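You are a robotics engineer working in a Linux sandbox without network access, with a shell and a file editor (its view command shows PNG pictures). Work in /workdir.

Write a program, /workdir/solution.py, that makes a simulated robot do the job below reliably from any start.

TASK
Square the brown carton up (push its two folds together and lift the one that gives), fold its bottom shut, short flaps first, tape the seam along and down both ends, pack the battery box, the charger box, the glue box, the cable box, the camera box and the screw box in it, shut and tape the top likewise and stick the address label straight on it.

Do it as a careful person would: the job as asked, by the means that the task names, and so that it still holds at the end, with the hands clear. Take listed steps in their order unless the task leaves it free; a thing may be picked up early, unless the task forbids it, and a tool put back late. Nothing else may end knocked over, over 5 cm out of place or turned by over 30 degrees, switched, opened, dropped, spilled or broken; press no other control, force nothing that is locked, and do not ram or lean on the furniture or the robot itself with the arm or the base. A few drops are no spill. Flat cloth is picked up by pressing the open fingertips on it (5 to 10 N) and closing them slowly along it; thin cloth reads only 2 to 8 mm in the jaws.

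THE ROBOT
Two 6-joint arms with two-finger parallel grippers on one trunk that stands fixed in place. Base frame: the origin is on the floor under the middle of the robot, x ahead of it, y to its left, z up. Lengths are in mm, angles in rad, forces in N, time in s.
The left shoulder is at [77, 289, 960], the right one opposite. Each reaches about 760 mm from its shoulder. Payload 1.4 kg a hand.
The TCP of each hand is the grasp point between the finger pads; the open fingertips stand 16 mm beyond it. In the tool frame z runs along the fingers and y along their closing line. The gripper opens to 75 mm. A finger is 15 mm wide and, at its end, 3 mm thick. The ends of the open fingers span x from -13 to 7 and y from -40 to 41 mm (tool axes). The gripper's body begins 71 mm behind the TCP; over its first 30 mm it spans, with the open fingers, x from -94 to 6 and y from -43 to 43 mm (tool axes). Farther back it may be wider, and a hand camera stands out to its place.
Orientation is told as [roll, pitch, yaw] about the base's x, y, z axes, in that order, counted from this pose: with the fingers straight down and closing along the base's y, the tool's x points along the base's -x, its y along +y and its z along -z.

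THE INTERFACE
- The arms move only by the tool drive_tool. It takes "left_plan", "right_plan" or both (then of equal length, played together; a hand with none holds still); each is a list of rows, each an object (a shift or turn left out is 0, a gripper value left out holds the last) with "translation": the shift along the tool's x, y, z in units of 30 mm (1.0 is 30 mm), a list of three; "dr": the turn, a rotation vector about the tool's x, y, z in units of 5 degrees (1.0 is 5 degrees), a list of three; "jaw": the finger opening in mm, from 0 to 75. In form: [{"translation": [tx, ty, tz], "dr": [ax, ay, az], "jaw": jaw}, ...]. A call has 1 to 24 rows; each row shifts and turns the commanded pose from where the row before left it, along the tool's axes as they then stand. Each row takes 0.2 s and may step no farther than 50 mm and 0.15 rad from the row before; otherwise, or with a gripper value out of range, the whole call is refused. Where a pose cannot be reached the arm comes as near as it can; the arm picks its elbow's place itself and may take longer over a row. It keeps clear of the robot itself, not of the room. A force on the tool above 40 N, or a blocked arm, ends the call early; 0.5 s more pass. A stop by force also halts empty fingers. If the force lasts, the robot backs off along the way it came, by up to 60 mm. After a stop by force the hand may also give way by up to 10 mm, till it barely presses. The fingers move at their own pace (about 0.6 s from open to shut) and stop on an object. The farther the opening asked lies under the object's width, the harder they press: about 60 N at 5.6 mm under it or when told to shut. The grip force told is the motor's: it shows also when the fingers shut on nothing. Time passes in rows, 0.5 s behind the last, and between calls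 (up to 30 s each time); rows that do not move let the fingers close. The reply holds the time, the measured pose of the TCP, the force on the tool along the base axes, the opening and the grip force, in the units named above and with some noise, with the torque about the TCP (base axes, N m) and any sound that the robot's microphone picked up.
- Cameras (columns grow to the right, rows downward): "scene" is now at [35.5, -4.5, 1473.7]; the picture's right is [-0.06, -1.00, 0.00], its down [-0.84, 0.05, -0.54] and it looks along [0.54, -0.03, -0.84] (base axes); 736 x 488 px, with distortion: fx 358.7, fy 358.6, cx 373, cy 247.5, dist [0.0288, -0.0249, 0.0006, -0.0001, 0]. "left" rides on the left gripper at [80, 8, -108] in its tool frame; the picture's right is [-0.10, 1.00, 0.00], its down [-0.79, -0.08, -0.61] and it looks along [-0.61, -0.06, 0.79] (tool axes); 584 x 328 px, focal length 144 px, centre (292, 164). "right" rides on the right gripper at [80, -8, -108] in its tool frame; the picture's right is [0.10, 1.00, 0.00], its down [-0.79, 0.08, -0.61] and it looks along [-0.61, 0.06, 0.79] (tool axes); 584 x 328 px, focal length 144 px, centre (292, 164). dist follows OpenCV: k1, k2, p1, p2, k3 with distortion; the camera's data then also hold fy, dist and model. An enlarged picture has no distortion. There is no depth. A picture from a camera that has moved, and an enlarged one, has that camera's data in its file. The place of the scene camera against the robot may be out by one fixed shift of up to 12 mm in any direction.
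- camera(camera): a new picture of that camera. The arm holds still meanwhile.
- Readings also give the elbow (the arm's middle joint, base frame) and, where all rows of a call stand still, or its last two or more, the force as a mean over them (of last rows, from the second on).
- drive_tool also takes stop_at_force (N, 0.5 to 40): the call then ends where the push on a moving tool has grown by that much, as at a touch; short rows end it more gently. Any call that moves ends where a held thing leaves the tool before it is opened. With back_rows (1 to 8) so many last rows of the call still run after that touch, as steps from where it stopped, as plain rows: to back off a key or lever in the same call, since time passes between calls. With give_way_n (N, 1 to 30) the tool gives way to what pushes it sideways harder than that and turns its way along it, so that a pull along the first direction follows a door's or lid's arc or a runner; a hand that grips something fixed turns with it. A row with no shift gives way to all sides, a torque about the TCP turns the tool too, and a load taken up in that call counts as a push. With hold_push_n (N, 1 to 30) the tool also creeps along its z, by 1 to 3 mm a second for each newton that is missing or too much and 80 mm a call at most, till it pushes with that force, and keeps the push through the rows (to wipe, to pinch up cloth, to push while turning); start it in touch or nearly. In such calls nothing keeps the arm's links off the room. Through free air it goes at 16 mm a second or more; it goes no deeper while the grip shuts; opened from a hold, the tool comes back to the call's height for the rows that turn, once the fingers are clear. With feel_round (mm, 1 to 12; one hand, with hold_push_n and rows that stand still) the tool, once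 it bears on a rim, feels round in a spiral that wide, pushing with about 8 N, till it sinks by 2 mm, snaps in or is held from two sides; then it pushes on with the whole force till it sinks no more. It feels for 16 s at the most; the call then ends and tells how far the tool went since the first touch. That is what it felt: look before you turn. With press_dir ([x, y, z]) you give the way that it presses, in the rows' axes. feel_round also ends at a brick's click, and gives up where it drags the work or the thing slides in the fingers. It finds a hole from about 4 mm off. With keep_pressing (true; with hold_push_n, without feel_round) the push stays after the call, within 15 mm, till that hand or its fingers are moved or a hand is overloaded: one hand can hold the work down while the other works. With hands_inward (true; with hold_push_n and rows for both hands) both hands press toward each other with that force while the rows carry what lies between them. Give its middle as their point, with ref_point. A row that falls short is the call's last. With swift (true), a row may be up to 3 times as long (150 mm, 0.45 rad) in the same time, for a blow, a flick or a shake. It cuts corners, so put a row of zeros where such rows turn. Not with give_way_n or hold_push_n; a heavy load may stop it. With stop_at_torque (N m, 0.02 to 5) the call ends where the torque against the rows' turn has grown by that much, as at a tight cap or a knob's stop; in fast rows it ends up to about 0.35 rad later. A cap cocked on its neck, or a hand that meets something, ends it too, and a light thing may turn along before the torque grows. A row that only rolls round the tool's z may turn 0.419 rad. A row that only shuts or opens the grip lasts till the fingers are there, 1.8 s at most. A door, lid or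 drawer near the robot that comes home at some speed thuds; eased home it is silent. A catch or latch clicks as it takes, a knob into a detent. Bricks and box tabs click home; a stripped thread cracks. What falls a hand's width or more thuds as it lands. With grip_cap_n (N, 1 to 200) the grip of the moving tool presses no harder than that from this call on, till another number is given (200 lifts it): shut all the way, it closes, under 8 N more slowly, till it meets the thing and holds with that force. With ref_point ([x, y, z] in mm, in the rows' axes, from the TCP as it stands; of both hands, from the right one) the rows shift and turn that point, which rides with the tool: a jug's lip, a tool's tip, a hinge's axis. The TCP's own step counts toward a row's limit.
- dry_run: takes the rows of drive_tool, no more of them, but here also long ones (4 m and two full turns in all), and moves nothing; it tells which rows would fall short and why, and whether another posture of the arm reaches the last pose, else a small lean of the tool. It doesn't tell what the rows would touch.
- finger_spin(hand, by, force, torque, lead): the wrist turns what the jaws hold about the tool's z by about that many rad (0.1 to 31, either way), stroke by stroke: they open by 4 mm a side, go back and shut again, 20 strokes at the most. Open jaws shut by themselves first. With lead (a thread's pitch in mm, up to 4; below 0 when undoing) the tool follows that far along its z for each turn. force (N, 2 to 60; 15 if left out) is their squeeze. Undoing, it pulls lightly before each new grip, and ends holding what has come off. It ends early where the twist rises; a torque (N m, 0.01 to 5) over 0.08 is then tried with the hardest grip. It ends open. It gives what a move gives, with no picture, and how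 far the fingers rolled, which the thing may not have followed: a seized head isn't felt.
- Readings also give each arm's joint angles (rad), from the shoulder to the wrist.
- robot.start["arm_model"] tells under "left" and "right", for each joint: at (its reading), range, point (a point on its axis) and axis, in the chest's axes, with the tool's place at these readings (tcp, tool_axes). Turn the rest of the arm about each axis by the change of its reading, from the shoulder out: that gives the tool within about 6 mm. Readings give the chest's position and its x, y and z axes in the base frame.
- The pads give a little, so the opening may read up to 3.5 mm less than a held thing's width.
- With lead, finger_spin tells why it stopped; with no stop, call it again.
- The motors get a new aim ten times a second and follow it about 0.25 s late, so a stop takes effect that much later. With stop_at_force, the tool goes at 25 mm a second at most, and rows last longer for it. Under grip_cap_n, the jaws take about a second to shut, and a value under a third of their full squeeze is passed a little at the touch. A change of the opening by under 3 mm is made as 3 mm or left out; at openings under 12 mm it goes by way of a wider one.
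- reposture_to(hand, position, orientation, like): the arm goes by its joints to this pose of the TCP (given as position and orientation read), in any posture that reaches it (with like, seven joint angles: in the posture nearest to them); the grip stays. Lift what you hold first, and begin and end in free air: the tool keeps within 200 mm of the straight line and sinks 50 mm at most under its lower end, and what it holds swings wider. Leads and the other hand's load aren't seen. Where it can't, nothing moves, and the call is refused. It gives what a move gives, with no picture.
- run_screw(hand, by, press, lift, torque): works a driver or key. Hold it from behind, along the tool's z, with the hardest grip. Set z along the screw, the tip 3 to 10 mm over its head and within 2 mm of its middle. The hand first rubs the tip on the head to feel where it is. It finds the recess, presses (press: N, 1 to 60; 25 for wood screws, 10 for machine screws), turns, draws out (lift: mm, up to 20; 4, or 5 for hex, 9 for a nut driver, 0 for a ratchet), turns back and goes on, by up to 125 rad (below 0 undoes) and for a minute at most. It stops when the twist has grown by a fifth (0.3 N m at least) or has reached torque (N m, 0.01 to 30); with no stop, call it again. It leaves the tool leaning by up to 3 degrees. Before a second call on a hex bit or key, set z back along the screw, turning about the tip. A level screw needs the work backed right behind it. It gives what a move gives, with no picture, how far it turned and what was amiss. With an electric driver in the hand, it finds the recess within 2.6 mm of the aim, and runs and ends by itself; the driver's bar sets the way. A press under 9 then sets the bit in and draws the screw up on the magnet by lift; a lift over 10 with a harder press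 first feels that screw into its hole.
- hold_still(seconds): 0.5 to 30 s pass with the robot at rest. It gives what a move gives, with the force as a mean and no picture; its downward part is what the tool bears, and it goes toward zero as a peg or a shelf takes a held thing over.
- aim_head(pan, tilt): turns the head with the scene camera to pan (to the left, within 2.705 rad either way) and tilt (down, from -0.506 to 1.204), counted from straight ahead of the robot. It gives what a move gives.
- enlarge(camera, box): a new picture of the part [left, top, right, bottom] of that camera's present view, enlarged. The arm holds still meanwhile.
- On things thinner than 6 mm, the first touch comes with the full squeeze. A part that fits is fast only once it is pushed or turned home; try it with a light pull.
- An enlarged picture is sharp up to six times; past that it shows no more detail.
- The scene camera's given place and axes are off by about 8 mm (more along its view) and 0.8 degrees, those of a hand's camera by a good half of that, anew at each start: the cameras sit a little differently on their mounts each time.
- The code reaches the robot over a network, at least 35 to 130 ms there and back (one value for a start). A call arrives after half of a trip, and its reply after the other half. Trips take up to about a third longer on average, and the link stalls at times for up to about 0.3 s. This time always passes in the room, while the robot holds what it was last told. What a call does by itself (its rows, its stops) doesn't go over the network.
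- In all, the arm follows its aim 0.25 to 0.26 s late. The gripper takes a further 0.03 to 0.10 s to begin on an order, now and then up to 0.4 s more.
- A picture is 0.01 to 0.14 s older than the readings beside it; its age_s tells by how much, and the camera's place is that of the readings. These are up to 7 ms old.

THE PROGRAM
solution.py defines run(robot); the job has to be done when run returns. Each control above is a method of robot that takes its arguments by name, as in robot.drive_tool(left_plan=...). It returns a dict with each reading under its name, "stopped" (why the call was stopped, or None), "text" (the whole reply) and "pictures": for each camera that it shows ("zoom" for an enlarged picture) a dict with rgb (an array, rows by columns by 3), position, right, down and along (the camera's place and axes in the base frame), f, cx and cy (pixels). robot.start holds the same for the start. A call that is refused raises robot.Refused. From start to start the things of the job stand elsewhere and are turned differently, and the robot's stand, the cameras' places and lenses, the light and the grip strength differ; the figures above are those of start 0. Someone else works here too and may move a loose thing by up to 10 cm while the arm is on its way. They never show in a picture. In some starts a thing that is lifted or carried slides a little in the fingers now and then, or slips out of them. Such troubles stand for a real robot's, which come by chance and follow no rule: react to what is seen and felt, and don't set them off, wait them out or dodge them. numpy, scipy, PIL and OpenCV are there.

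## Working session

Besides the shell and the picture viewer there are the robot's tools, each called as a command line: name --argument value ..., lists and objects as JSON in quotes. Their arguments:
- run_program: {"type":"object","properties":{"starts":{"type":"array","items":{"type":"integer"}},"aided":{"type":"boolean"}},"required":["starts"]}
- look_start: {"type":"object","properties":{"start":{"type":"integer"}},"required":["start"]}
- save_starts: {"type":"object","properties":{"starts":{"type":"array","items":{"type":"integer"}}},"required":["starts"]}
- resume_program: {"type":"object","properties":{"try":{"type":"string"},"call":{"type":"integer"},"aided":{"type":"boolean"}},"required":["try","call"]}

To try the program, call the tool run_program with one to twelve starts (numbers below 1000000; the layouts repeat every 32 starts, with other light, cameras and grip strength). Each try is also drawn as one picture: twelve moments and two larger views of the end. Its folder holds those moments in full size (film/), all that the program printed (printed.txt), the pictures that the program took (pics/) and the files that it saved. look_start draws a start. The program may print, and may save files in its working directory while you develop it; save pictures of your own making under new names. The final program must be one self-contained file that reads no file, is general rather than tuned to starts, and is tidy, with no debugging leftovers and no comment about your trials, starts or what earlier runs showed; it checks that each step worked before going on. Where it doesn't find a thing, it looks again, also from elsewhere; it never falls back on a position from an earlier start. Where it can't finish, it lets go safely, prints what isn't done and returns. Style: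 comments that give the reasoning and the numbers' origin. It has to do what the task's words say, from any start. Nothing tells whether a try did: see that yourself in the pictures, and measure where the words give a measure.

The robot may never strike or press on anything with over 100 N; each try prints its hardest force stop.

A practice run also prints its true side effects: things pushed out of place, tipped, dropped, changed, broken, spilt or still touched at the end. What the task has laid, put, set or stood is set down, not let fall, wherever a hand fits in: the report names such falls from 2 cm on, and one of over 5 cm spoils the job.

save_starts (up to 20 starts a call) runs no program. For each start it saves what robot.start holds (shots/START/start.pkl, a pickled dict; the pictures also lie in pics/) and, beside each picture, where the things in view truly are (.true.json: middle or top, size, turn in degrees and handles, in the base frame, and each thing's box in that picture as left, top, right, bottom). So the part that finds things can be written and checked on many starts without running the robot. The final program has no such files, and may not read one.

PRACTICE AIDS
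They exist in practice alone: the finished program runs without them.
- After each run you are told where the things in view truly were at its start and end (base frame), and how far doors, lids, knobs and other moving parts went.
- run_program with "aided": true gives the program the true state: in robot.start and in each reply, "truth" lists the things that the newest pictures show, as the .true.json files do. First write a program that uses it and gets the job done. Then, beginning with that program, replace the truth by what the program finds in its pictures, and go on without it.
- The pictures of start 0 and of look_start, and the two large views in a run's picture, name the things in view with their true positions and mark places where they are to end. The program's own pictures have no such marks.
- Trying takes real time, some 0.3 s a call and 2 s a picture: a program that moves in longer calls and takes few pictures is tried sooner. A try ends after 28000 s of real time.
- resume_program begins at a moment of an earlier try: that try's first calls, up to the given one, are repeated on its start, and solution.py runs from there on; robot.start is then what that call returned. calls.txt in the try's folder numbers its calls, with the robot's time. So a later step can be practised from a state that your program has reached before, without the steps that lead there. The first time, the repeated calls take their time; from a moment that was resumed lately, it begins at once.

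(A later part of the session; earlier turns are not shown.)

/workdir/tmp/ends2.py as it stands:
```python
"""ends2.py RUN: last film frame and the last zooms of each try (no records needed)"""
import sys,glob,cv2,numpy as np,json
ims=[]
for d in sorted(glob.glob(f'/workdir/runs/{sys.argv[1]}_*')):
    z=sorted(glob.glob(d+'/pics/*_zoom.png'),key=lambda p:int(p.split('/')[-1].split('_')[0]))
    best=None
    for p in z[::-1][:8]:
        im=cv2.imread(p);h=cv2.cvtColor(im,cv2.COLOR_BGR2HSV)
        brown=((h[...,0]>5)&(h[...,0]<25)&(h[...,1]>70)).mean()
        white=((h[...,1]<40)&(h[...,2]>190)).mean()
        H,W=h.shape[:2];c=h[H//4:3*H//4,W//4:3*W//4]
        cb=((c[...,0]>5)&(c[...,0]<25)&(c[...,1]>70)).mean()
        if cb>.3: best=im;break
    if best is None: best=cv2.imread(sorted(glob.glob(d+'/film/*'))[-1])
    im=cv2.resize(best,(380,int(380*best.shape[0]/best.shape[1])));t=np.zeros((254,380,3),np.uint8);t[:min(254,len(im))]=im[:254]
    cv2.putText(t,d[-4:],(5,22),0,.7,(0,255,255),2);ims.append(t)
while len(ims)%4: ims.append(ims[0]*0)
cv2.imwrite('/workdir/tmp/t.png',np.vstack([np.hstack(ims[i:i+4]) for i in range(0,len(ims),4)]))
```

View /workdir/tmp/t.png

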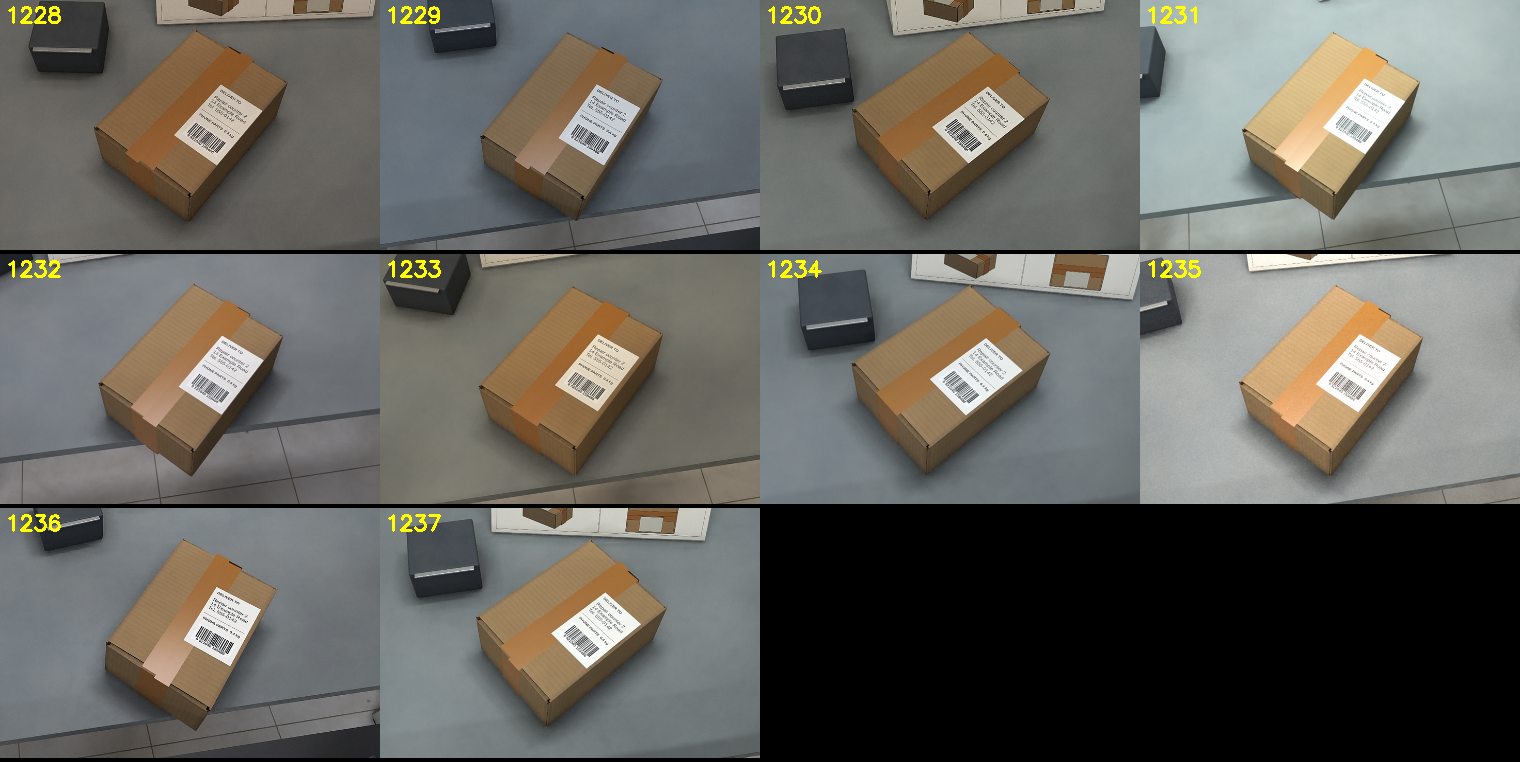

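run_program --starts '[1238,1239,1240,1241,1242,1243,1244,1245,1246,1247]'

```text
start 1238: the program ran to its end; ended at 1314 s after 751 calls; force stops 0; side effects: none; picture: runs/147_start1238/film.png
truly, at the start (base frame, mm): brown carton middle [406.0, -47.0, 742.0], turned -84.0 degrees; battery box middle [335.0, 135.0, 749.0], turned 2.0 degrees; brown carton inside top [362.0, -52.0, 828.0], turned -84.0 degrees; charger box middle [294.0, 380.0, 757.0], turned -99.0 degrees; glue box middle [314.0, 270.0, 753.0], turned 29.0 degrees; cable box middle [465.0, 135.0, 752.0], turned -2.0 degrees; camera box middle [558.0, 332.0, 751.0], turned -69.0 degrees; screw box middle [432.0, 246.0, 750.0], turned -150.0 degrees; address label middle [615.0, 200.0, 815.0], turned -90.0 degrees; brown carton left bottom flap middle [313.0, -22.0, 749.0], turned to 0.0 degrees (shut 90.0, open 0.0); brown carton front bottom flap middle [313.0, -58.0, 742.0], turned to 0.0 degrees (shut 90.0, open 0.0); brown carton left wall middle [402.0, -12.0, 749.0], turned to 2.0 degrees (shut 90.0, open 0.0); brown carton back bottom flap middle [331.0, -226.0, 752.0], turned to 0.0 degrees (shut 90.0, open 0.0); brown carton left top flap middle [491.0, -2.0, 749.0], turned to 0.0 degrees (shut 90.0, open 0.0); brown carton front top flap middle [499.0, -37.0, 742.0], turned to 0.0 degrees (shut 90.0, open 0.0); brown carton back wall middle [425.0, -216.0, 752.0], turned to 178.0 degrees (shut 90.0, open 0.0)
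truly, at the end (base frame, mm): brown carton middle [496.0, -30.0, 792.0], turned -44.0 degrees; address label middle [409.0, -127.0, 845.0], turned -133.0 degrees; red tape gun middle [448.0, -523.0, 769.0], turned 5.0 degrees
truly, parts that move: brown carton left bottom flap turns from 90 (shut) to 0 (open) degrees: 0 at the start, 0 to 156.6 on the way, 89.7 at the end; brown carton front bottom flap turns from 90 (shut) to 0 (open) degrees: 0 at the start, -0.1 to 90.5 on the way, 90 at the end; brown carton left wall turns from 90 (shut) to 0 (open) degrees: 2 at the start, 2 to 92.9 on the way, 89.3 at the end; brown carton back bottom flap turns from 90 (shut) to 0 (open) degrees: 0 at the start, 0 to 90.5 on the way, 90 at the end; brown carton left top flap turns from 90 (shut) to 0 (open) degrees: 0 at the start, 0 to 158.8 on the way, 93.8 at the end; brown carton front top flap turns from 90 (shut) to 0 (open) degrees: 0 at the start, -1.3 to 90.5 on the way, 90.4 at the end; brown carton back wall turns from 90 (shut) to 0 (open) degrees: 178 at the start, 45 to 178 on the way, 90.7 at the end; brown carton back top flap turns from 90 (shut) to 0 (open) degrees: 0 at the start, 0 to 90.5 on the way, 90.3 at the end
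The parcel is packed, taped and labelled.

start 1239: the program ran to its end; ended at 1419 s after 767 calls; force stops 0; side effects: none; picture: runs/147_start1239/film.png
truly, at the start (base frame, mm): brown carton middle [422.0, -252.0, 742.0], turned -61.0 degrees; battery box middle [477.0, 87.0, 749.0], turned 77.0 degrees; brown carton inside top [384.0, -274.0, 828.0], turned -61.0 degrees; charger box middle [329.0, 282.0, 757.0], turned -101.0 degrees; glue box middle [539.0, 205.0, 753.0], turned 178.0 degrees; cable box middle [480.0, -25.0, 752.0], turned -8.0 degrees; camera box middle [389.0, 77.0, 751.0], turned 179.0 degrees; screw box middle [311.0, 93.0, 750.0], turned -116.0 degrees; address label middle [646.0, 76.0, 815.0], turned -87.0 degrees; brown carton left bottom flap middle [327.0, -266.0, 749.0], turned to 0.0 degrees (shut 90.0, open 0.0); brown carton left wall middle [405.0, -221.0, 749.0], turned to 2.0 degrees (shut 90.0, open 0.0); brown carton front bottom flap middle [341.0, -298.0, 742.0], turned to 0.0 degrees (shut 90.0, open 0.0); brown carton left top flap middle [484.0, -177.0, 749.0], turned to 0.0 degrees (shut 90.0, open 0.0); brown carton front top flap middle [504.0, -206.0, 742.0], turned to 0.0 degrees (shut 90.0, open 0.0); brown carton back bottom flap middle [424.0, -446.0, 752.0], turned to 0.0 degrees (shut 90.0, open 0.0); brown carton back wall middle [506.0, -400.0, 752.0], turned to 178.0 degrees (shut 90.0, open 0.0)
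truly, at the end (base frame, mm): brown carton middle [497.0, -53.0, 792.0], turned -47.0 degrees; address label middle [403.0, -148.0, 845.0], turned -137.0 degrees
truly, parts that move: brown carton left bottom flap turns from 90 (shut) to 0 (open) degrees: 0 at the start, -1.3 to 159 on the way, 89.7 at the end; brown carton left wall turns from 90 (shut) to 0 (open) degrees: 2 at the start, 2 to 93.2 on the way, 87.8 at the end; brown carton front bottom flap turns from 90 (shut) to 0 (open) degrees: 0 at the start, -0.1 to 90.4 on the way, 90 at the end; brown carton left top flap turns from 90 (shut) to 0 (open) degrees: 0 at the start, 0 to 159.2 on the way, 94.4 at the end; brown carton front top flap turns from 90 (shut) to 0 (open) degrees: 0 at the start, -1.5 to 90.4 on the way, 90.2 at the end; brown carton back bottom flap turns from 90 (shut) to 0 (open) degrees: 0 at the start, 0 to 90.5 on the way, 90 at the end; brown carton back wall turns from 90 (shut) to 0 (open) degrees: 178 at the start, 45 to 178 on the way, 92.2 at the end; brown carton back top flap turns from 90 (shut) to 0 (open) degrees: 0 at the start, -0.1 to 90.3 on the way, 90.1 at the end
The parcel is packed, taped and labelled.

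start 1240: the program ran to its end; ended at 1371 s after 795 calls; force stops 0; side effects: none; picture: runs/147_start1240/film.png
truly, at the start (base frame, mm): brown carton middle [460.0, -189.0, 742.0], turned -74.0 degrees; battery box middle [487.0, 22.0, 749.0], turned 153.0 degrees; brown carton inside top [417.0, -201.0, 828.0], turned -74.0 degrees; charger box middle [323.0, 5.0, 757.0], turned 103.0 degrees; glue box middle [449.0, 125.0, 753.0], turned 155.0 degrees; cable box middle [571.0, 145.0, 752.0], turned 16.0 degrees; camera box middle [327.0, 138.0, 751.0], turned 152.0 degrees; screw box middle [316.0, 231.0, 750.0], turned 23.0 degrees; address label middle [626.0, 26.0, 815.0], turned -119.0 degrees; brown carton left bottom flap middle [364.0, -180.0, 749.0], turned to 0.0 degrees (shut 90.0, open 0.0); brown carton front bottom flap middle [370.0, -215.0, 742.0], turned to 0.1 degrees (shut 90.0, open 0.0); brown carton left wall middle [451.0, -155.0, 749.0], turned to 2.0 degrees (shut 90.0, open 0.0); brown carton back bottom flap middle [417.0, -378.0, 752.0], turned to 0.0 degrees (shut 90.0, open 0.0); brown carton left top flap middle [537.0, -130.0, 749.0], turned to 0.0 degrees (shut 90.0, open 0.0); brown carton front top flap middle [551.0, -163.0, 742.0], turned to 0.0 degrees (shut 90.0, open 0.0); brown carton back wall middle [507.0, -352.0, 752.0], turned to 178.0 degrees (shut 90.0, open 0.0)
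truly, at the end (base frame, mm): brown carton middle [495.0, -42.0, 792.0], turned -48.0 degrees; address label middle [402.0, -133.0, 845.0], turned -137.0 degrees; red tape gun middle [471.0, -573.0, 769.0], turned 3.0 degrees
truly, parts that move: brown carton left bottom flap turns from 90 (shut) to 0 (open) degrees: 0 at the start, -1.1 to 154.6 on the way, 89.7 at the end; brown carton front bottom flap turns from 90 (shut) to 0 (open) degrees: 0.1 at the start, -0.1 to 90.4 on the way, 90 at the end; brown carton left wall turns from 90 (shut) to 0 (open) degrees: 2 at the start, 2 to 93.6 on the way, 88.6 at the end; brown carton back bottom flap turns from 90 (shut) to 0 (open) degrees: 0 at the start, 0 to 90.4 on the way, 90 at the end; brown carton left top flap turns from 90 (shut) to 0 (open) degrees: 0 at the start, 0 to 157.4 on the way, 93 at the end; brown carton front top flap turns from 90 (shut) to 0 (open) degrees: 0 at the start, -1.5 to 90.4 on the way, 90.1 at the end; brown carton back wall turns from 90 (shut) to 0 (open) degrees: 178 at the start, 45 to 178 on the way, 91.4 at the end; brown carton back top flap turns from 90 (shut) to 0 (open) degrees: -0.1 at the start, -0.1 to 90.3 on the way, 90 at the end
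The parcel is packed, taped and labelled.

start 1241: the program ran to its end; ended at 1319 s after 746 calls; force stops 0; side effects: none; picture: runs/147_start1241/film.png
truly, at the start (base frame, mm): battery box middle [387.0, 116.0, 749.0], turned -144.0 degrees; brown carton inside top [445.0, -105.0, 828.0], turned -90.0 degrees; charger box middle [601.0, 267.0, 757.0], turned 140.0 degrees; glue box middle [444.0, 211.0, 753.0], turned -178.0 degrees; cable box middle [515.0, 85.0, 752.0], turned -2.0 degrees; camera box middle [432.0, 336.0, 751.0], turned -15.0 degrees; screw box middle [550.0, 158.0, 750.0], turned -67.0 degrees; address label middle [665.0, 150.0, 815.0], turned -90.0 degrees; brown carton left bottom flap middle [400.0, -70.0, 749.0], turned to 0.0 degrees (shut 90.0, open 0.0); brown carton front bottom flap middle [396.0, -105.0, 742.0], turned to 0.0 degrees (shut 90.0, open 0.0); brown carton back bottom flap middle [396.0, -275.0, 752.0], turned to 0.0 degrees (shut 90.0, open 0.0); brown carton left wall middle [490.0, -70.0, 749.0], turned to 2.0 degrees (shut 90.0, open 0.0); brown carton back wall middle [490.0, -275.0, 752.0], turned to 178.0 degrees (shut 90.0, open 0.0); label feeder middle [691.0, 150.0, 777.0], turned -90.0 degrees; brown carton left top flap middle [580.0, -70.0, 749.0], turned to 0.0 degrees (shut 90.0, open 0.0)
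truly, at the end (base frame, mm): brown carton middle [516.0, -13.0, 792.0], turned -44.0 degrees; address label middle [428.0, -108.0, 845.0], turned -133.0 degrees; red tape gun middle [494.0, -568.0, 769.0], turned -2.0 degrees
truly, parts that move: brown carton left bottom flap turns from 90 (shut) to 0 (open) degrees: 0 at the start, 0 to 154.8 on the way, 89.7 at the end; brown carton front bottom flap turns from 90 (shut) to 0 (open) degrees: 0 at the start, -1.4 to 90.4 on the way, 90 at the end; brown carton back bottom flap turns from 90 (shut) to 0 (open) degrees: 0 at the start, -1.1 to 90.4 on the way, 90 at the end; brown carton left wall turns from 90 (shut) to 0 (open) degrees: 2 at the start, 2 to 93 on the way, 87.7 at the end; brown carton back wall turns from 90 (shut) to 0 (open) degrees: 178 at the start, 45 to 178 on the way, 92.3 at the end; brown carton left top flap turns from 90 (shut) to 0 (open) degrees: 0 at the start, -0.4 to 164.9 on the way, 97.6 at the end; brown carton front top flap turns from 90 (shut) to 0 (open) degrees: 0 at the start, -1.5 to 90.4 on the way, 90.3 at the end; brown carton back top flap turns from 90 (shut) to 0 (open) degrees: 0 at the start, 0 to 90.3 on the way, 90.1 at the end
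The parcel is packed, taped and labelled.

start 1242: the program ran to its end; ended at 1368 s after 805 calls; force stops 0; side effects: none; picture: runs/147_start1242/film.png
truly, at the start (base frame, mm): brown carton middle [390.0, -155.0, 742.0], turned -90.0 degrees; battery box middle [256.0, 39.0, 749.0], turned 30.0 degrees; brown carton inside top [345.0, -155.0, 828.0], turned -90.0 degrees; charger box middle [313.0, 295.0, 757.0], turned 63.0 degrees; glue box middle [221.0, 191.0, 753.0], turned -89.0 degrees; cable box middle [287.0, 148.0, 752.0], turned 101.0 degrees; camera box middle [505.0, 207.0, 751.0], turned 126.0 degrees; screw box middle [414.0, 137.0, 750.0], turned -177.0 degrees; address label middle [565.0, 100.0, 815.0], turned -90.0 degrees; brown carton left bottom flap middle [300.0, -120.0, 749.0], turned to 0.0 degrees (shut 90.0, open 0.0); brown carton front bottom flap middle [296.0, -155.0, 742.0], turned to 0.0 degrees (shut 90.0, open 0.0); brown carton left wall middle [390.0, -120.0, 749.0], turned to 2.0 degrees (shut 90.0, open 0.0); brown carton back bottom flap middle [296.0, -325.0, 752.0], turned to 0.0 degrees (shut 90.0, open 0.0); label feeder middle [591.0, 100.0, 777.0], turned -90.0 degrees; brown carton back wall middle [390.0, -325.0, 752.0], turned to 178.0 degrees (shut 90.0, open 0.0); brown carton left top flap middle [480.0, -120.0, 749.0], turned to 0.0 degrees (shut 90.0, open 0.0)
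truly, at the end (base frame, mm): brown carton middle [478.0, -62.0, 792.0], turned -50.0 degrees; address label middle [379.0, -152.0, 845.0], turned -139.0 degrees; red tape gun middle [393.0, -619.0, 769.0], turned -7.0 degrees
truly, parts that move: brown carton left bottom flap turns from 90 (shut) to 0 (open) degrees: 0 at the start, 0 to 159.2 on the way, 89.7 at the end; brown carton front bottom flap turns from 90 (shut) to 0 (open) degrees: 0 at the start, -0.1 to 90.6 on the way, 90 at the end; brown carton left wall turns from 90 (shut) to 0 (open) degrees: 2 at the start, 2 to 92.9 on the way, 89.9 at the end; brown carton back bottom flap turns from 90 (shut) to 0 (open) degrees: 0 at the start, 0 to 90.6 on the way, 90 at the end; brown carton back wall turns from 90 (shut) to 0 (open) degrees: 178 at the start, 45 to 178 on the way, 90.1 at the end; brown carton left top flap turns from 90 (shut) to 0 (open) degrees: 0 at the start, -1 to 166.5 on the way, 98.4 at the end; brown carton front top flap turns from 90 (shut) to 0 (open) degrees: 0 at the start, -1.5 to 90.5 on the way, 90.4 at the end; brown carton back top flap turns from 90 (shut) to 0 (open) degrees: 0 at the start, 0 to 90.5 on the way, 90.3 at the end
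tape the bottom: a move was cut short (stopped in row 8 (right hand): the held thing left the tool; the commanded pose is now the measured one)
the gun has slipped out
The parcel is packed, taped and labelled.

start 1243: the program ran to its end; ended at 1354 s after 778 calls; force stops 0; side effects: none; picture: runs/147_start1243/film.png
truly, at the start (base frame, mm): brown carton middle [404.0, -111.0, 742.0], turned -77.0 degrees; battery box middle [307.0, 142.0, 749.0], turned 89.0 degrees; brown carton inside top [360.0, -121.0, 828.0], turned -77.0 degrees; charger box middle [429.0, 88.0, 757.0], turned -25.0 degrees; glue box middle [388.0, 211.0, 753.0], turned 76.0 degrees; cable box middle [511.0, 286.0, 752.0], turned 159.0 degrees; camera box middle [324.0, 370.0, 751.0], turned 158.0 degrees; screw box middle [587.0, -37.0, 750.0], turned 19.0 degrees; address label middle [565.0, 150.0, 815.0], turned -90.0 degrees; brown carton left bottom flap middle [308.0, -97.0, 749.0], turned to 0.0 degrees (shut 90.0, open 0.0); brown carton front bottom flap middle [312.0, -132.0, 742.0], turned to 0.0 degrees (shut 90.0, open 0.0); label feeder middle [591.0, 150.0, 777.0], turned -90.0 degrees; brown carton left wall middle [396.0, -77.0, 749.0], turned to 2.0 degrees (shut 90.0, open 0.0); brown carton left top flap middle [483.0, -57.0, 749.0], turned to 0.0 degrees (shut 90.0, open 0.0); brown carton back bottom flap middle [351.0, -298.0, 752.0], turned to 0.0 degrees (shut 90.0, open 0.0); brown carton front top flap middle [495.0, -90.0, 742.0], turned to 0.0 degrees (shut 90.0, open 0.0)
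truly, at the end (base frame, mm): brown carton middle [471.0, -23.0, 792.0], turned -45.0 degrees; address label middle [383.0, -122.0, 845.0], turned -135.0 degrees; red tape gun middle [442.0, -615.0, 769.0], turned -4.0 degrees
truly, parts that move: brown carton left bottom flap turns from 90 (shut) to 0 (open) degrees: 0 at the start, -0.2 to 157.7 on the way, 89.7 at the end; brown carton front bottom flap turns from 90 (shut) to 0 (open) degrees: 0 at the start, -0.1 to 90.5 on the way, 90 at the end; brown carton left wall turns from 90 (shut) to 0 (open) degrees: 2 at the start, 2 to 92.9 on the way, 89 at the end; brown carton left top flap turns from 90 (shut) to 0 (open) degrees: 0 at the start, -0.3 to 156.9 on the way, 92.5 at the end; brown carton back bottom flap turns from 90 (shut) to 0 (open) degrees: 0 at the start, 0 to 90.5 on the way, 90 at the end; brown carton front top flap turns from 90 (shut) to 0 (open) degrees: 0 at the start, -1.5 to 90.4 on the way, 90.3 at the end; brown carton back wall turns from 90 (shut) to 0 (open) degrees: 178 at the start, 45 to 178 on the way, 91 at the end; brown carton back top flap turns from 90 (shut) to 0 (open) degrees: 0 at the start, 0 to 90.4 on the way, 90.2 at the end
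The parcel is packed, taped and labelled.

start 1244: the program ran to its end; ended at 1369 s after 804 calls; force stops 0; side effects: none; picture: runs/147_start1244/film.png
truly, at the start (base frame, mm): battery box middle [359.0, 137.0, 749.0], turned -175.0 degrees; brown carton inside top [395.0, -105.0, 828.0], turned -90.0 degrees; charger box middle [634.0, 0.0, 757.0], turned -127.0 degrees; glue box middle [317.0, 244.0, 753.0], turned 180.0 degrees; cable box middle [511.0, 201.0, 752.0], turned 155.0 degrees; camera box middle [464.0, 308.0, 751.0], turned 115.0 degrees; screw box middle [334.0, 314.0, 750.0], turned -146.0 degrees; address label middle [615.0, 150.0, 815.0], turned -90.0 degrees; brown carton left bottom flap middle [350.0, -70.0, 749.0], turned to 0.0 degrees (shut 90.0, open 0.0); brown carton front bottom flap middle [346.0, -105.0, 742.0], turned to 0.0 degrees (shut 90.0, open 0.0); brown carton left wall middle [440.0, -70.0, 749.0], turned to 2.0 degrees (shut 90.0, open 0.0); brown carton back bottom flap middle [346.0, -275.0, 752.0], turned to 0.0 degrees (shut 90.0, open 0.0); brown carton left top flap middle [530.0, -70.0, 749.0], turned to 0.0 degrees (shut 90.0, open 0.0); brown carton back wall middle [440.0, -275.0, 752.0], turned to 178.0 degrees (shut 90.0, open 0.0); brown carton front top flap middle [534.0, -105.0, 742.0], turned to 0.0 degrees (shut 90.0, open 0.0); brown carton back top flap middle [534.0, -275.0, 752.0], turned to 0.0 degrees (shut 90.0, open 0.0)
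truly, at the end (base frame, mm): brown carton middle [505.0, -42.0, 792.0], turned -43.0 degrees; address label middle [416.0, -137.0, 845.0], turned -132.0 degrees; red tape gun middle [447.0, -569.0, 769.0], turned -3.0 degrees
truly, parts that move: brown carton left bottom flap turns from 90 (shut) to 0 (open) degrees: 0 at the start, -0.5 to 156.8 on the way, 89.7 at the end; brown carton front bottom flap turns from 90 (shut) to 0 (open) degrees: 0 at the start, -0.1 to 90.6 on the way, 90 at the end; brown carton left wall turns from 90 (shut) to 0 (open) degrees: 2 at the start, 2 to 92.9 on the way, 90.4 at the end; brown carton back bottom flap turns from 90 (shut) to 0 (open) degrees: 0 at the start, 0 to 90.5 on the way, 90 at the end; brown carton left top flap turns from 90 (shut) to 0 (open) degrees: 0 at the start, 0 to 157.2 on the way, 92.9 at the end; brown carton back wall turns from 90 (shut) to 0 (open) degrees: 178 at the start, 45 to 178 on the way, 89.6 at the end; brown carton front top flap turns from 90 (shut) to 0 (open) degrees: 0 at the start, -1.5 to 90.4 on the way, 90.3 at the end; brown carton back top flap turns from 90 (shut) to 0 (open) degrees: 0 at the start, 0 to 90.4 on the way, 90.3 at the end
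tape the top: a move was cut short (stopped in row 1 (right hand): the held thing left the tool; the commanded pose is now the measured one)
the gun has slipped out
The parcel is packed, taped and labelled.

start 1245: the program ran to its end; ended at 1306 s after 727 calls; force stops 0; side effects: none; picture: runs/147_start1245/film.png
truly, at the start (base frame, mm): battery box middle [277.0, 181.0, 749.0], turned 154.0 degrees; brown carton inside top [405.0, -115.0, 828.0], turned -126.0 degrees; charger box middle [266.0, 331.0, 757.0], turned 54.0 degrees; glue box middle [481.0, 118.0, 753.0], turned -2.0 degrees; cable box middle [423.0, 299.0, 752.0], turned -15.0 degrees; camera box middle [430.0, 206.0, 751.0], turned -176.0 degrees; screw box middle [323.0, 86.0, 750.0], turned -94.0 degrees; address label middle [596.0, 83.0, 815.0], turned -84.0 degrees; brown carton front bottom flap middle [366.0, -86.0, 742.0], turned to 0.0 degrees (shut 90.0, open 0.0); brown carton left bottom flap middle [389.0, -60.0, 749.0], turned to 0.0 degrees (shut 90.0, open 0.0); brown carton back bottom flap middle [266.0, -224.0, 752.0], turned to 0.0 degrees (shut 90.0, open 0.0); brown carton left wall middle [462.0, -113.0, 749.0], turned to 2.0 degrees (shut 90.0, open 0.0); brown carton back wall middle [342.0, -279.0, 752.0], turned to 178.0 degrees (shut 90.0, open 0.0); brown carton left top flap middle [535.0, -166.0, 749.0], turned to 0.0 degrees (shut 90.0, open 0.0); brown carton front top flap middle [518.0, -196.0, 742.0], turned to 0.0 degrees (shut 90.0, open 0.0); brown carton back top flap middle [418.0, -334.0, 752.0], turned to 0.0 degrees (shut 90.0, open 0.0)
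truly, at the end (base frame, mm): brown carton middle [483.0, -69.0, 792.0], turned -42.0 degrees; address label middle [398.0, -168.0, 845.0], turned -131.0 degrees; red tape gun middle [475.0, -617.0, 769.0], turned 3.0 degrees
truly, parts that move: brown carton front bottom flap turns from 90 (shut) to 0 (open) degrees: 0 at the start, -0.1 to 90.4 on the way, 90 at the end; brown carton left bottom flap turns from 90 (shut) to 0 (open) degrees: 0 at the start, -0.4 to 157.5 on the way, 89.7 at the end; brown carton back bottom flap turns from 90 (shut) to 0 (open) degrees: 0 at the start, 0 to 90.4 on the way, 90 at the end; brown carton left wall turns from 90 (shut) to 0 (open) degrees: 2 at the start, 2 to 92.9 on the way, 88.5 at the end; brown carton back wall turns from 90 (shut) to 0 (open) degrees: 178 at the start, 45 to 178 on the way, 91.5 at the end; brown carton left top flap turns from 90 (shut) to 0 (open) degrees: 0 at the start, 0 to 160.2 on the way, 94.6 at the end; brown carton front top flap turns from 90 (shut) to 0 (open) degrees: 0 at the start, 0 to 90.4 on the way, 90.2 at the end; brown carton back top flap turns from 90 (shut) to 0 (open) degrees: 0 at the start, 0 to 90.3 on the way, 90.1 at the end
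The parcel is packed, taped and labelled.

start 1246: the program ran to its end; ended at 1386 s after 785 calls; force stops 0; side effects: none; picture: runs/147_start1246/film.png
truly, at the start (base frame, mm): brown carton middle [390.0, -105.0, 742.0], turned -90.0 degrees; battery box middle [304.0, 70.0, 749.0], turned 155.0 degrees; brown carton inside top [345.0, -105.0, 828.0], turned -90.0 degrees; charger box middle [273.0, 309.0, 757.0], turned 111.0 degrees; glue box middle [516.0, 278.0, 753.0], turned 138.0 degrees; cable box middle [560.0, -31.0, 752.0], turned 93.0 degrees; camera box middle [395.0, 165.0, 751.0], turned 3.0 degrees; screw box middle [375.0, 315.0, 750.0], turned -161.0 degrees; address label middle [565.0, 150.0, 815.0], turned -90.0 degrees; brown carton left bottom flap middle [300.0, -70.0, 749.0], turned to 0.0 degrees (shut 90.0, open 0.0); brown carton left wall middle [390.0, -70.0, 749.0], turned to 2.0 degrees (shut 90.0, open 0.0); brown carton front bottom flap middle [296.0, -105.0, 742.0], turned to 0.0 degrees (shut 90.0, open 0.0); brown carton left top flap middle [480.0, -70.0, 749.0], turned to 0.0 degrees (shut 90.0, open 0.0); brown carton front top flap middle [484.0, -105.0, 742.0], turned to 0.0 degrees (shut 90.0, open 0.0); brown carton back bottom flap middle [296.0, -275.0, 752.0], turned to 0.0 degrees (shut 90.0, open 0.0); brown carton back wall middle [390.0, -275.0, 752.0], turned to 178.0 degrees (shut 90.0, open 0.0)
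truly, at the end (base frame, mm): brown carton middle [501.0, -55.0, 792.0], turned -44.0 degrees; address label middle [414.0, -153.0, 845.0], turned -134.0 degrees; red tape gun middle [399.0, -568.0, 769.0], turned -6.0 degrees
truly, parts that move: brown carton left bottom flap turns from 90 (shut) to 0 (open) degrees: 0 at the start, 0 to 156.8 on the way, 89.7 at the end; brown carton left wall turns from 90 (shut) to 0 (open) degrees: 2 at the start, 2 to 92.8 on the way, 91.8 at the end; brown carton front bottom flap turns from 90 (shut) to 0 (open) degrees: 0 at the start, -0.1 to 90.4 on the way, 90 at the end; brown carton left top flap turns from 90 (shut) to 0 (open) degrees: 0 at the start, 0 to 151.7 on the way, 89.9 at the end; brown carton front top flap turns from 90 (shut) to 0 (open) degrees: 0 at the start, -0.5 to 90.3 on the way, 90.2 at the end; brown carton back bottom flap turns from 90 (shut) to 0 (open) degrees: 0 at the start, 0 to 90.4 on the way, 90 at the end; brown carton back wall turns from 90 (shut) to 0 (open) degrees: 178 at the start, 45 to 178 on the way, 88.2 at the end; brown carton back top flap turns from 90 (shut) to 0 (open) degrees: 0 at the start, 0 to 90.3 on the way, 90.1 at the end
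pack the cable box: a move was cut short (stopped in row 11 (left hand): the held thing left the tool; the commanded pose is now the measured one)
the cable has slipped out
The parcel is packed, taped and labelled.

start 1247: the program ran to its end; ended at 1317 s after 767 calls; force stops 0; side effects: none; picture: runs/147_start1247/film.png
truly, at the start (base frame, mm): battery box middle [328.0, 129.0, 749.0], turned -31.0 degrees; brown carton inside top [372.0, -164.0, 828.0], turned -84.0 degrees; charger box middle [671.0, 226.0, 757.0], turned -136.0 degrees; glue box middle [369.0, 299.0, 753.0], turned -85.0 degrees; cable box middle [423.0, 5.0, 752.0], turned 3.0 degrees; camera box middle [554.0, 219.0, 751.0], turned 177.0 degrees; screw box middle [463.0, 127.0, 750.0], turned -125.0 degrees; address label middle [615.0, 100.0, 815.0], turned -90.0 degrees; brown carton left bottom flap middle [323.0, -133.0, 749.0], turned to 0.0 degrees (shut 90.0, open 0.0); brown carton front bottom flap middle [323.0, -169.0, 742.0], turned to 0.0 degrees (shut 90.0, open 0.0); brown carton left wall middle [413.0, -124.0, 749.0], turned to 2.0 degrees (shut 90.0, open 0.0); brown carton back bottom flap middle [340.0, -338.0, 752.0], turned to 0.0 degrees (shut 90.0, open 0.0); brown carton left top flap middle [502.0, -116.0, 749.0], turned to 0.0 degrees (shut 90.0, open 0.0); brown carton back wall middle [433.0, -328.0, 752.0], turned to 178.0 degrees (shut 90.0, open 0.0); brown carton front top flap middle [509.0, -150.0, 742.0], turned to 0.0 degrees (shut 90.0, open 0.0); brown carton back top flap middle [526.0, -319.0, 752.0], turned to 0.0 degrees (shut 90.0, open 0.0)
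truly, at the end (base frame, mm): brown carton middle [508.0, -42.0, 792.0], turned -47.0 degrees; address label middle [415.0, -137.0, 845.0], turned -136.0 degrees; red tape gun middle [485.0, -566.0, 769.0], turned 12.0 degrees
truly, parts that move: brown carton left bottom flap turns from 90 (shut) to 0 (open) degrees: 0 at the start, 0 to 156 on the way, 89.7 at the end; brown carton front bottom flap turns from 90 (shut) to 0 (open) degrees: 0 at the start, -0.1 to 90.4 on the way, 90 at the end; brown carton left wall turns from 90 (shut) to 0 (open) degrees: 2 at the start, 2 to 92.9 on the way, 87.7 at the end; brown carton back bottom flap turns from 90 (shut) to 0 (open) degrees: 0 at the start, 0 to 90.4 on the way, 90 at the end; brown carton left top flap turns from 90 (shut) to 0 (open) degrees: 0 at the start, 0 to 156.5 on the way, 92.4 at the end; brown carton back wall turns from 90 (shut) to 0 (open) degrees: 178 at the start, 45 to 178 on the way, 92.3 at the end; brown carton front top flap turns from 90 (shut) to 0 (open) degrees: 0 at the start, -1.5 to 90.3 on the way, 90.3 at the end; brown carton back top flap turns from 90 (shut) to 0 (open) degrees: 0 at the start, -0.2 to 90.3 on the way, 90.1 at the end
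The parcel is packed, taped and labelled.
```

```bash
cd /workdir && python3 tmp/ends2.py 147; md5sum solution.py runs/14[567]_start12{16,28,47}/solution.py 2>/dev/null; for d in runs/14[567]_*; do n=$(grep -c 'has slipped out' $d/printed.txt); [ $n -gt 0 ] && echo "$d $(grep 'has slipped out' $d/printed.txt | tr '\n' ';')"; done; echo; cat runs/14[567]_*/printed.txt | grep -v 'held thing left' | sed 's/\[.*//' | sort | uniq -c
```

```text
5b659aa0aa6e3d7d9bd69b6bdca12775  solution.py
5b659aa0aa6e3d7d9bd69b6bdca12775  runs/145_start1216/solution.py
5b659aa0aa6e3d7d9bd69b6bdca12775  runs/146_start1228/solution.py
5b659aa0aa6e3d7d9bd69b6bdca12775  runs/147_start1247/solution.py
runs/145_start1223 the gun has slipped out;
runs/145_start1225 the gun has slipped out;
runs/145_start1227 the cable has slipped out;
runs/146_start1228 the charger has slipped out;the charger has slipped out;
runs/146_start1230 the glue has slipped out;
runs/146_start1234 the battery has slipped out;the gun has slipped out;
runs/147_start1242 the gun has slipped out;
runs/147_start1244 the gun has slipped out;
runs/147_start1246 the cable has slipped out;

     32 The parcel is packed, taped and labelled.
      1 fold the top flaps: a fingertip has slipped off its flap
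      1 make room: a move was cut short (row 1 (row 1: the arm can't take that pose from this posture; short by 0.0 mm and 0.052 rad))
      1 pack the battery box: the carton is not where it was
      1 pack the camera box: the carton is not where it was
      1 pack the camera box: the fingers did not close on the camera
      5 square the carton up: the right fold did not give
      2 square the carton up: the right hand cannot reach 
      1 the battery has slipped out
      2 the cable has slipped out
      2 the charger has slipped out
      1 the glue has slipped out
      5 the gun has slipped out
```

View /workdir/tmp/t.png

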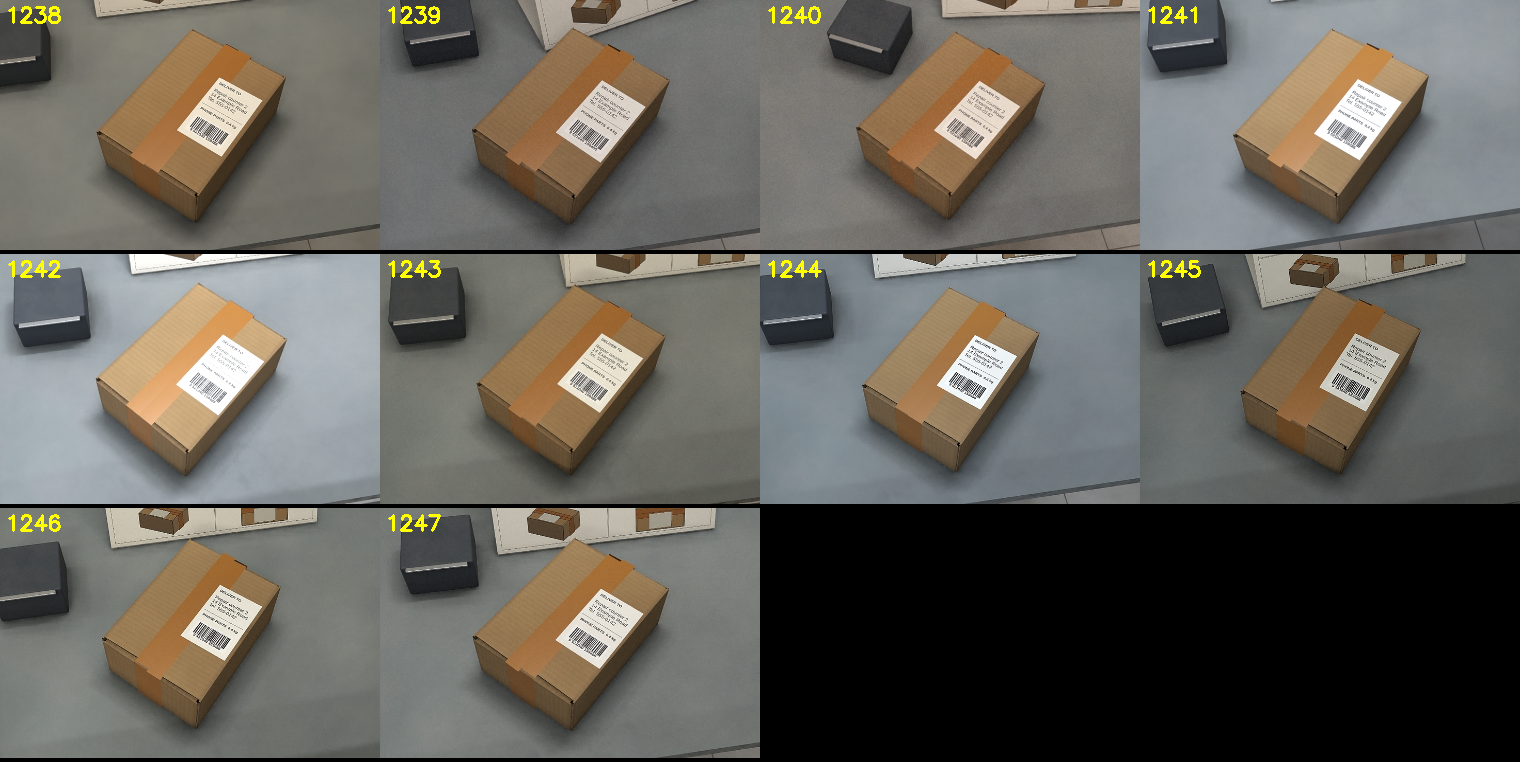

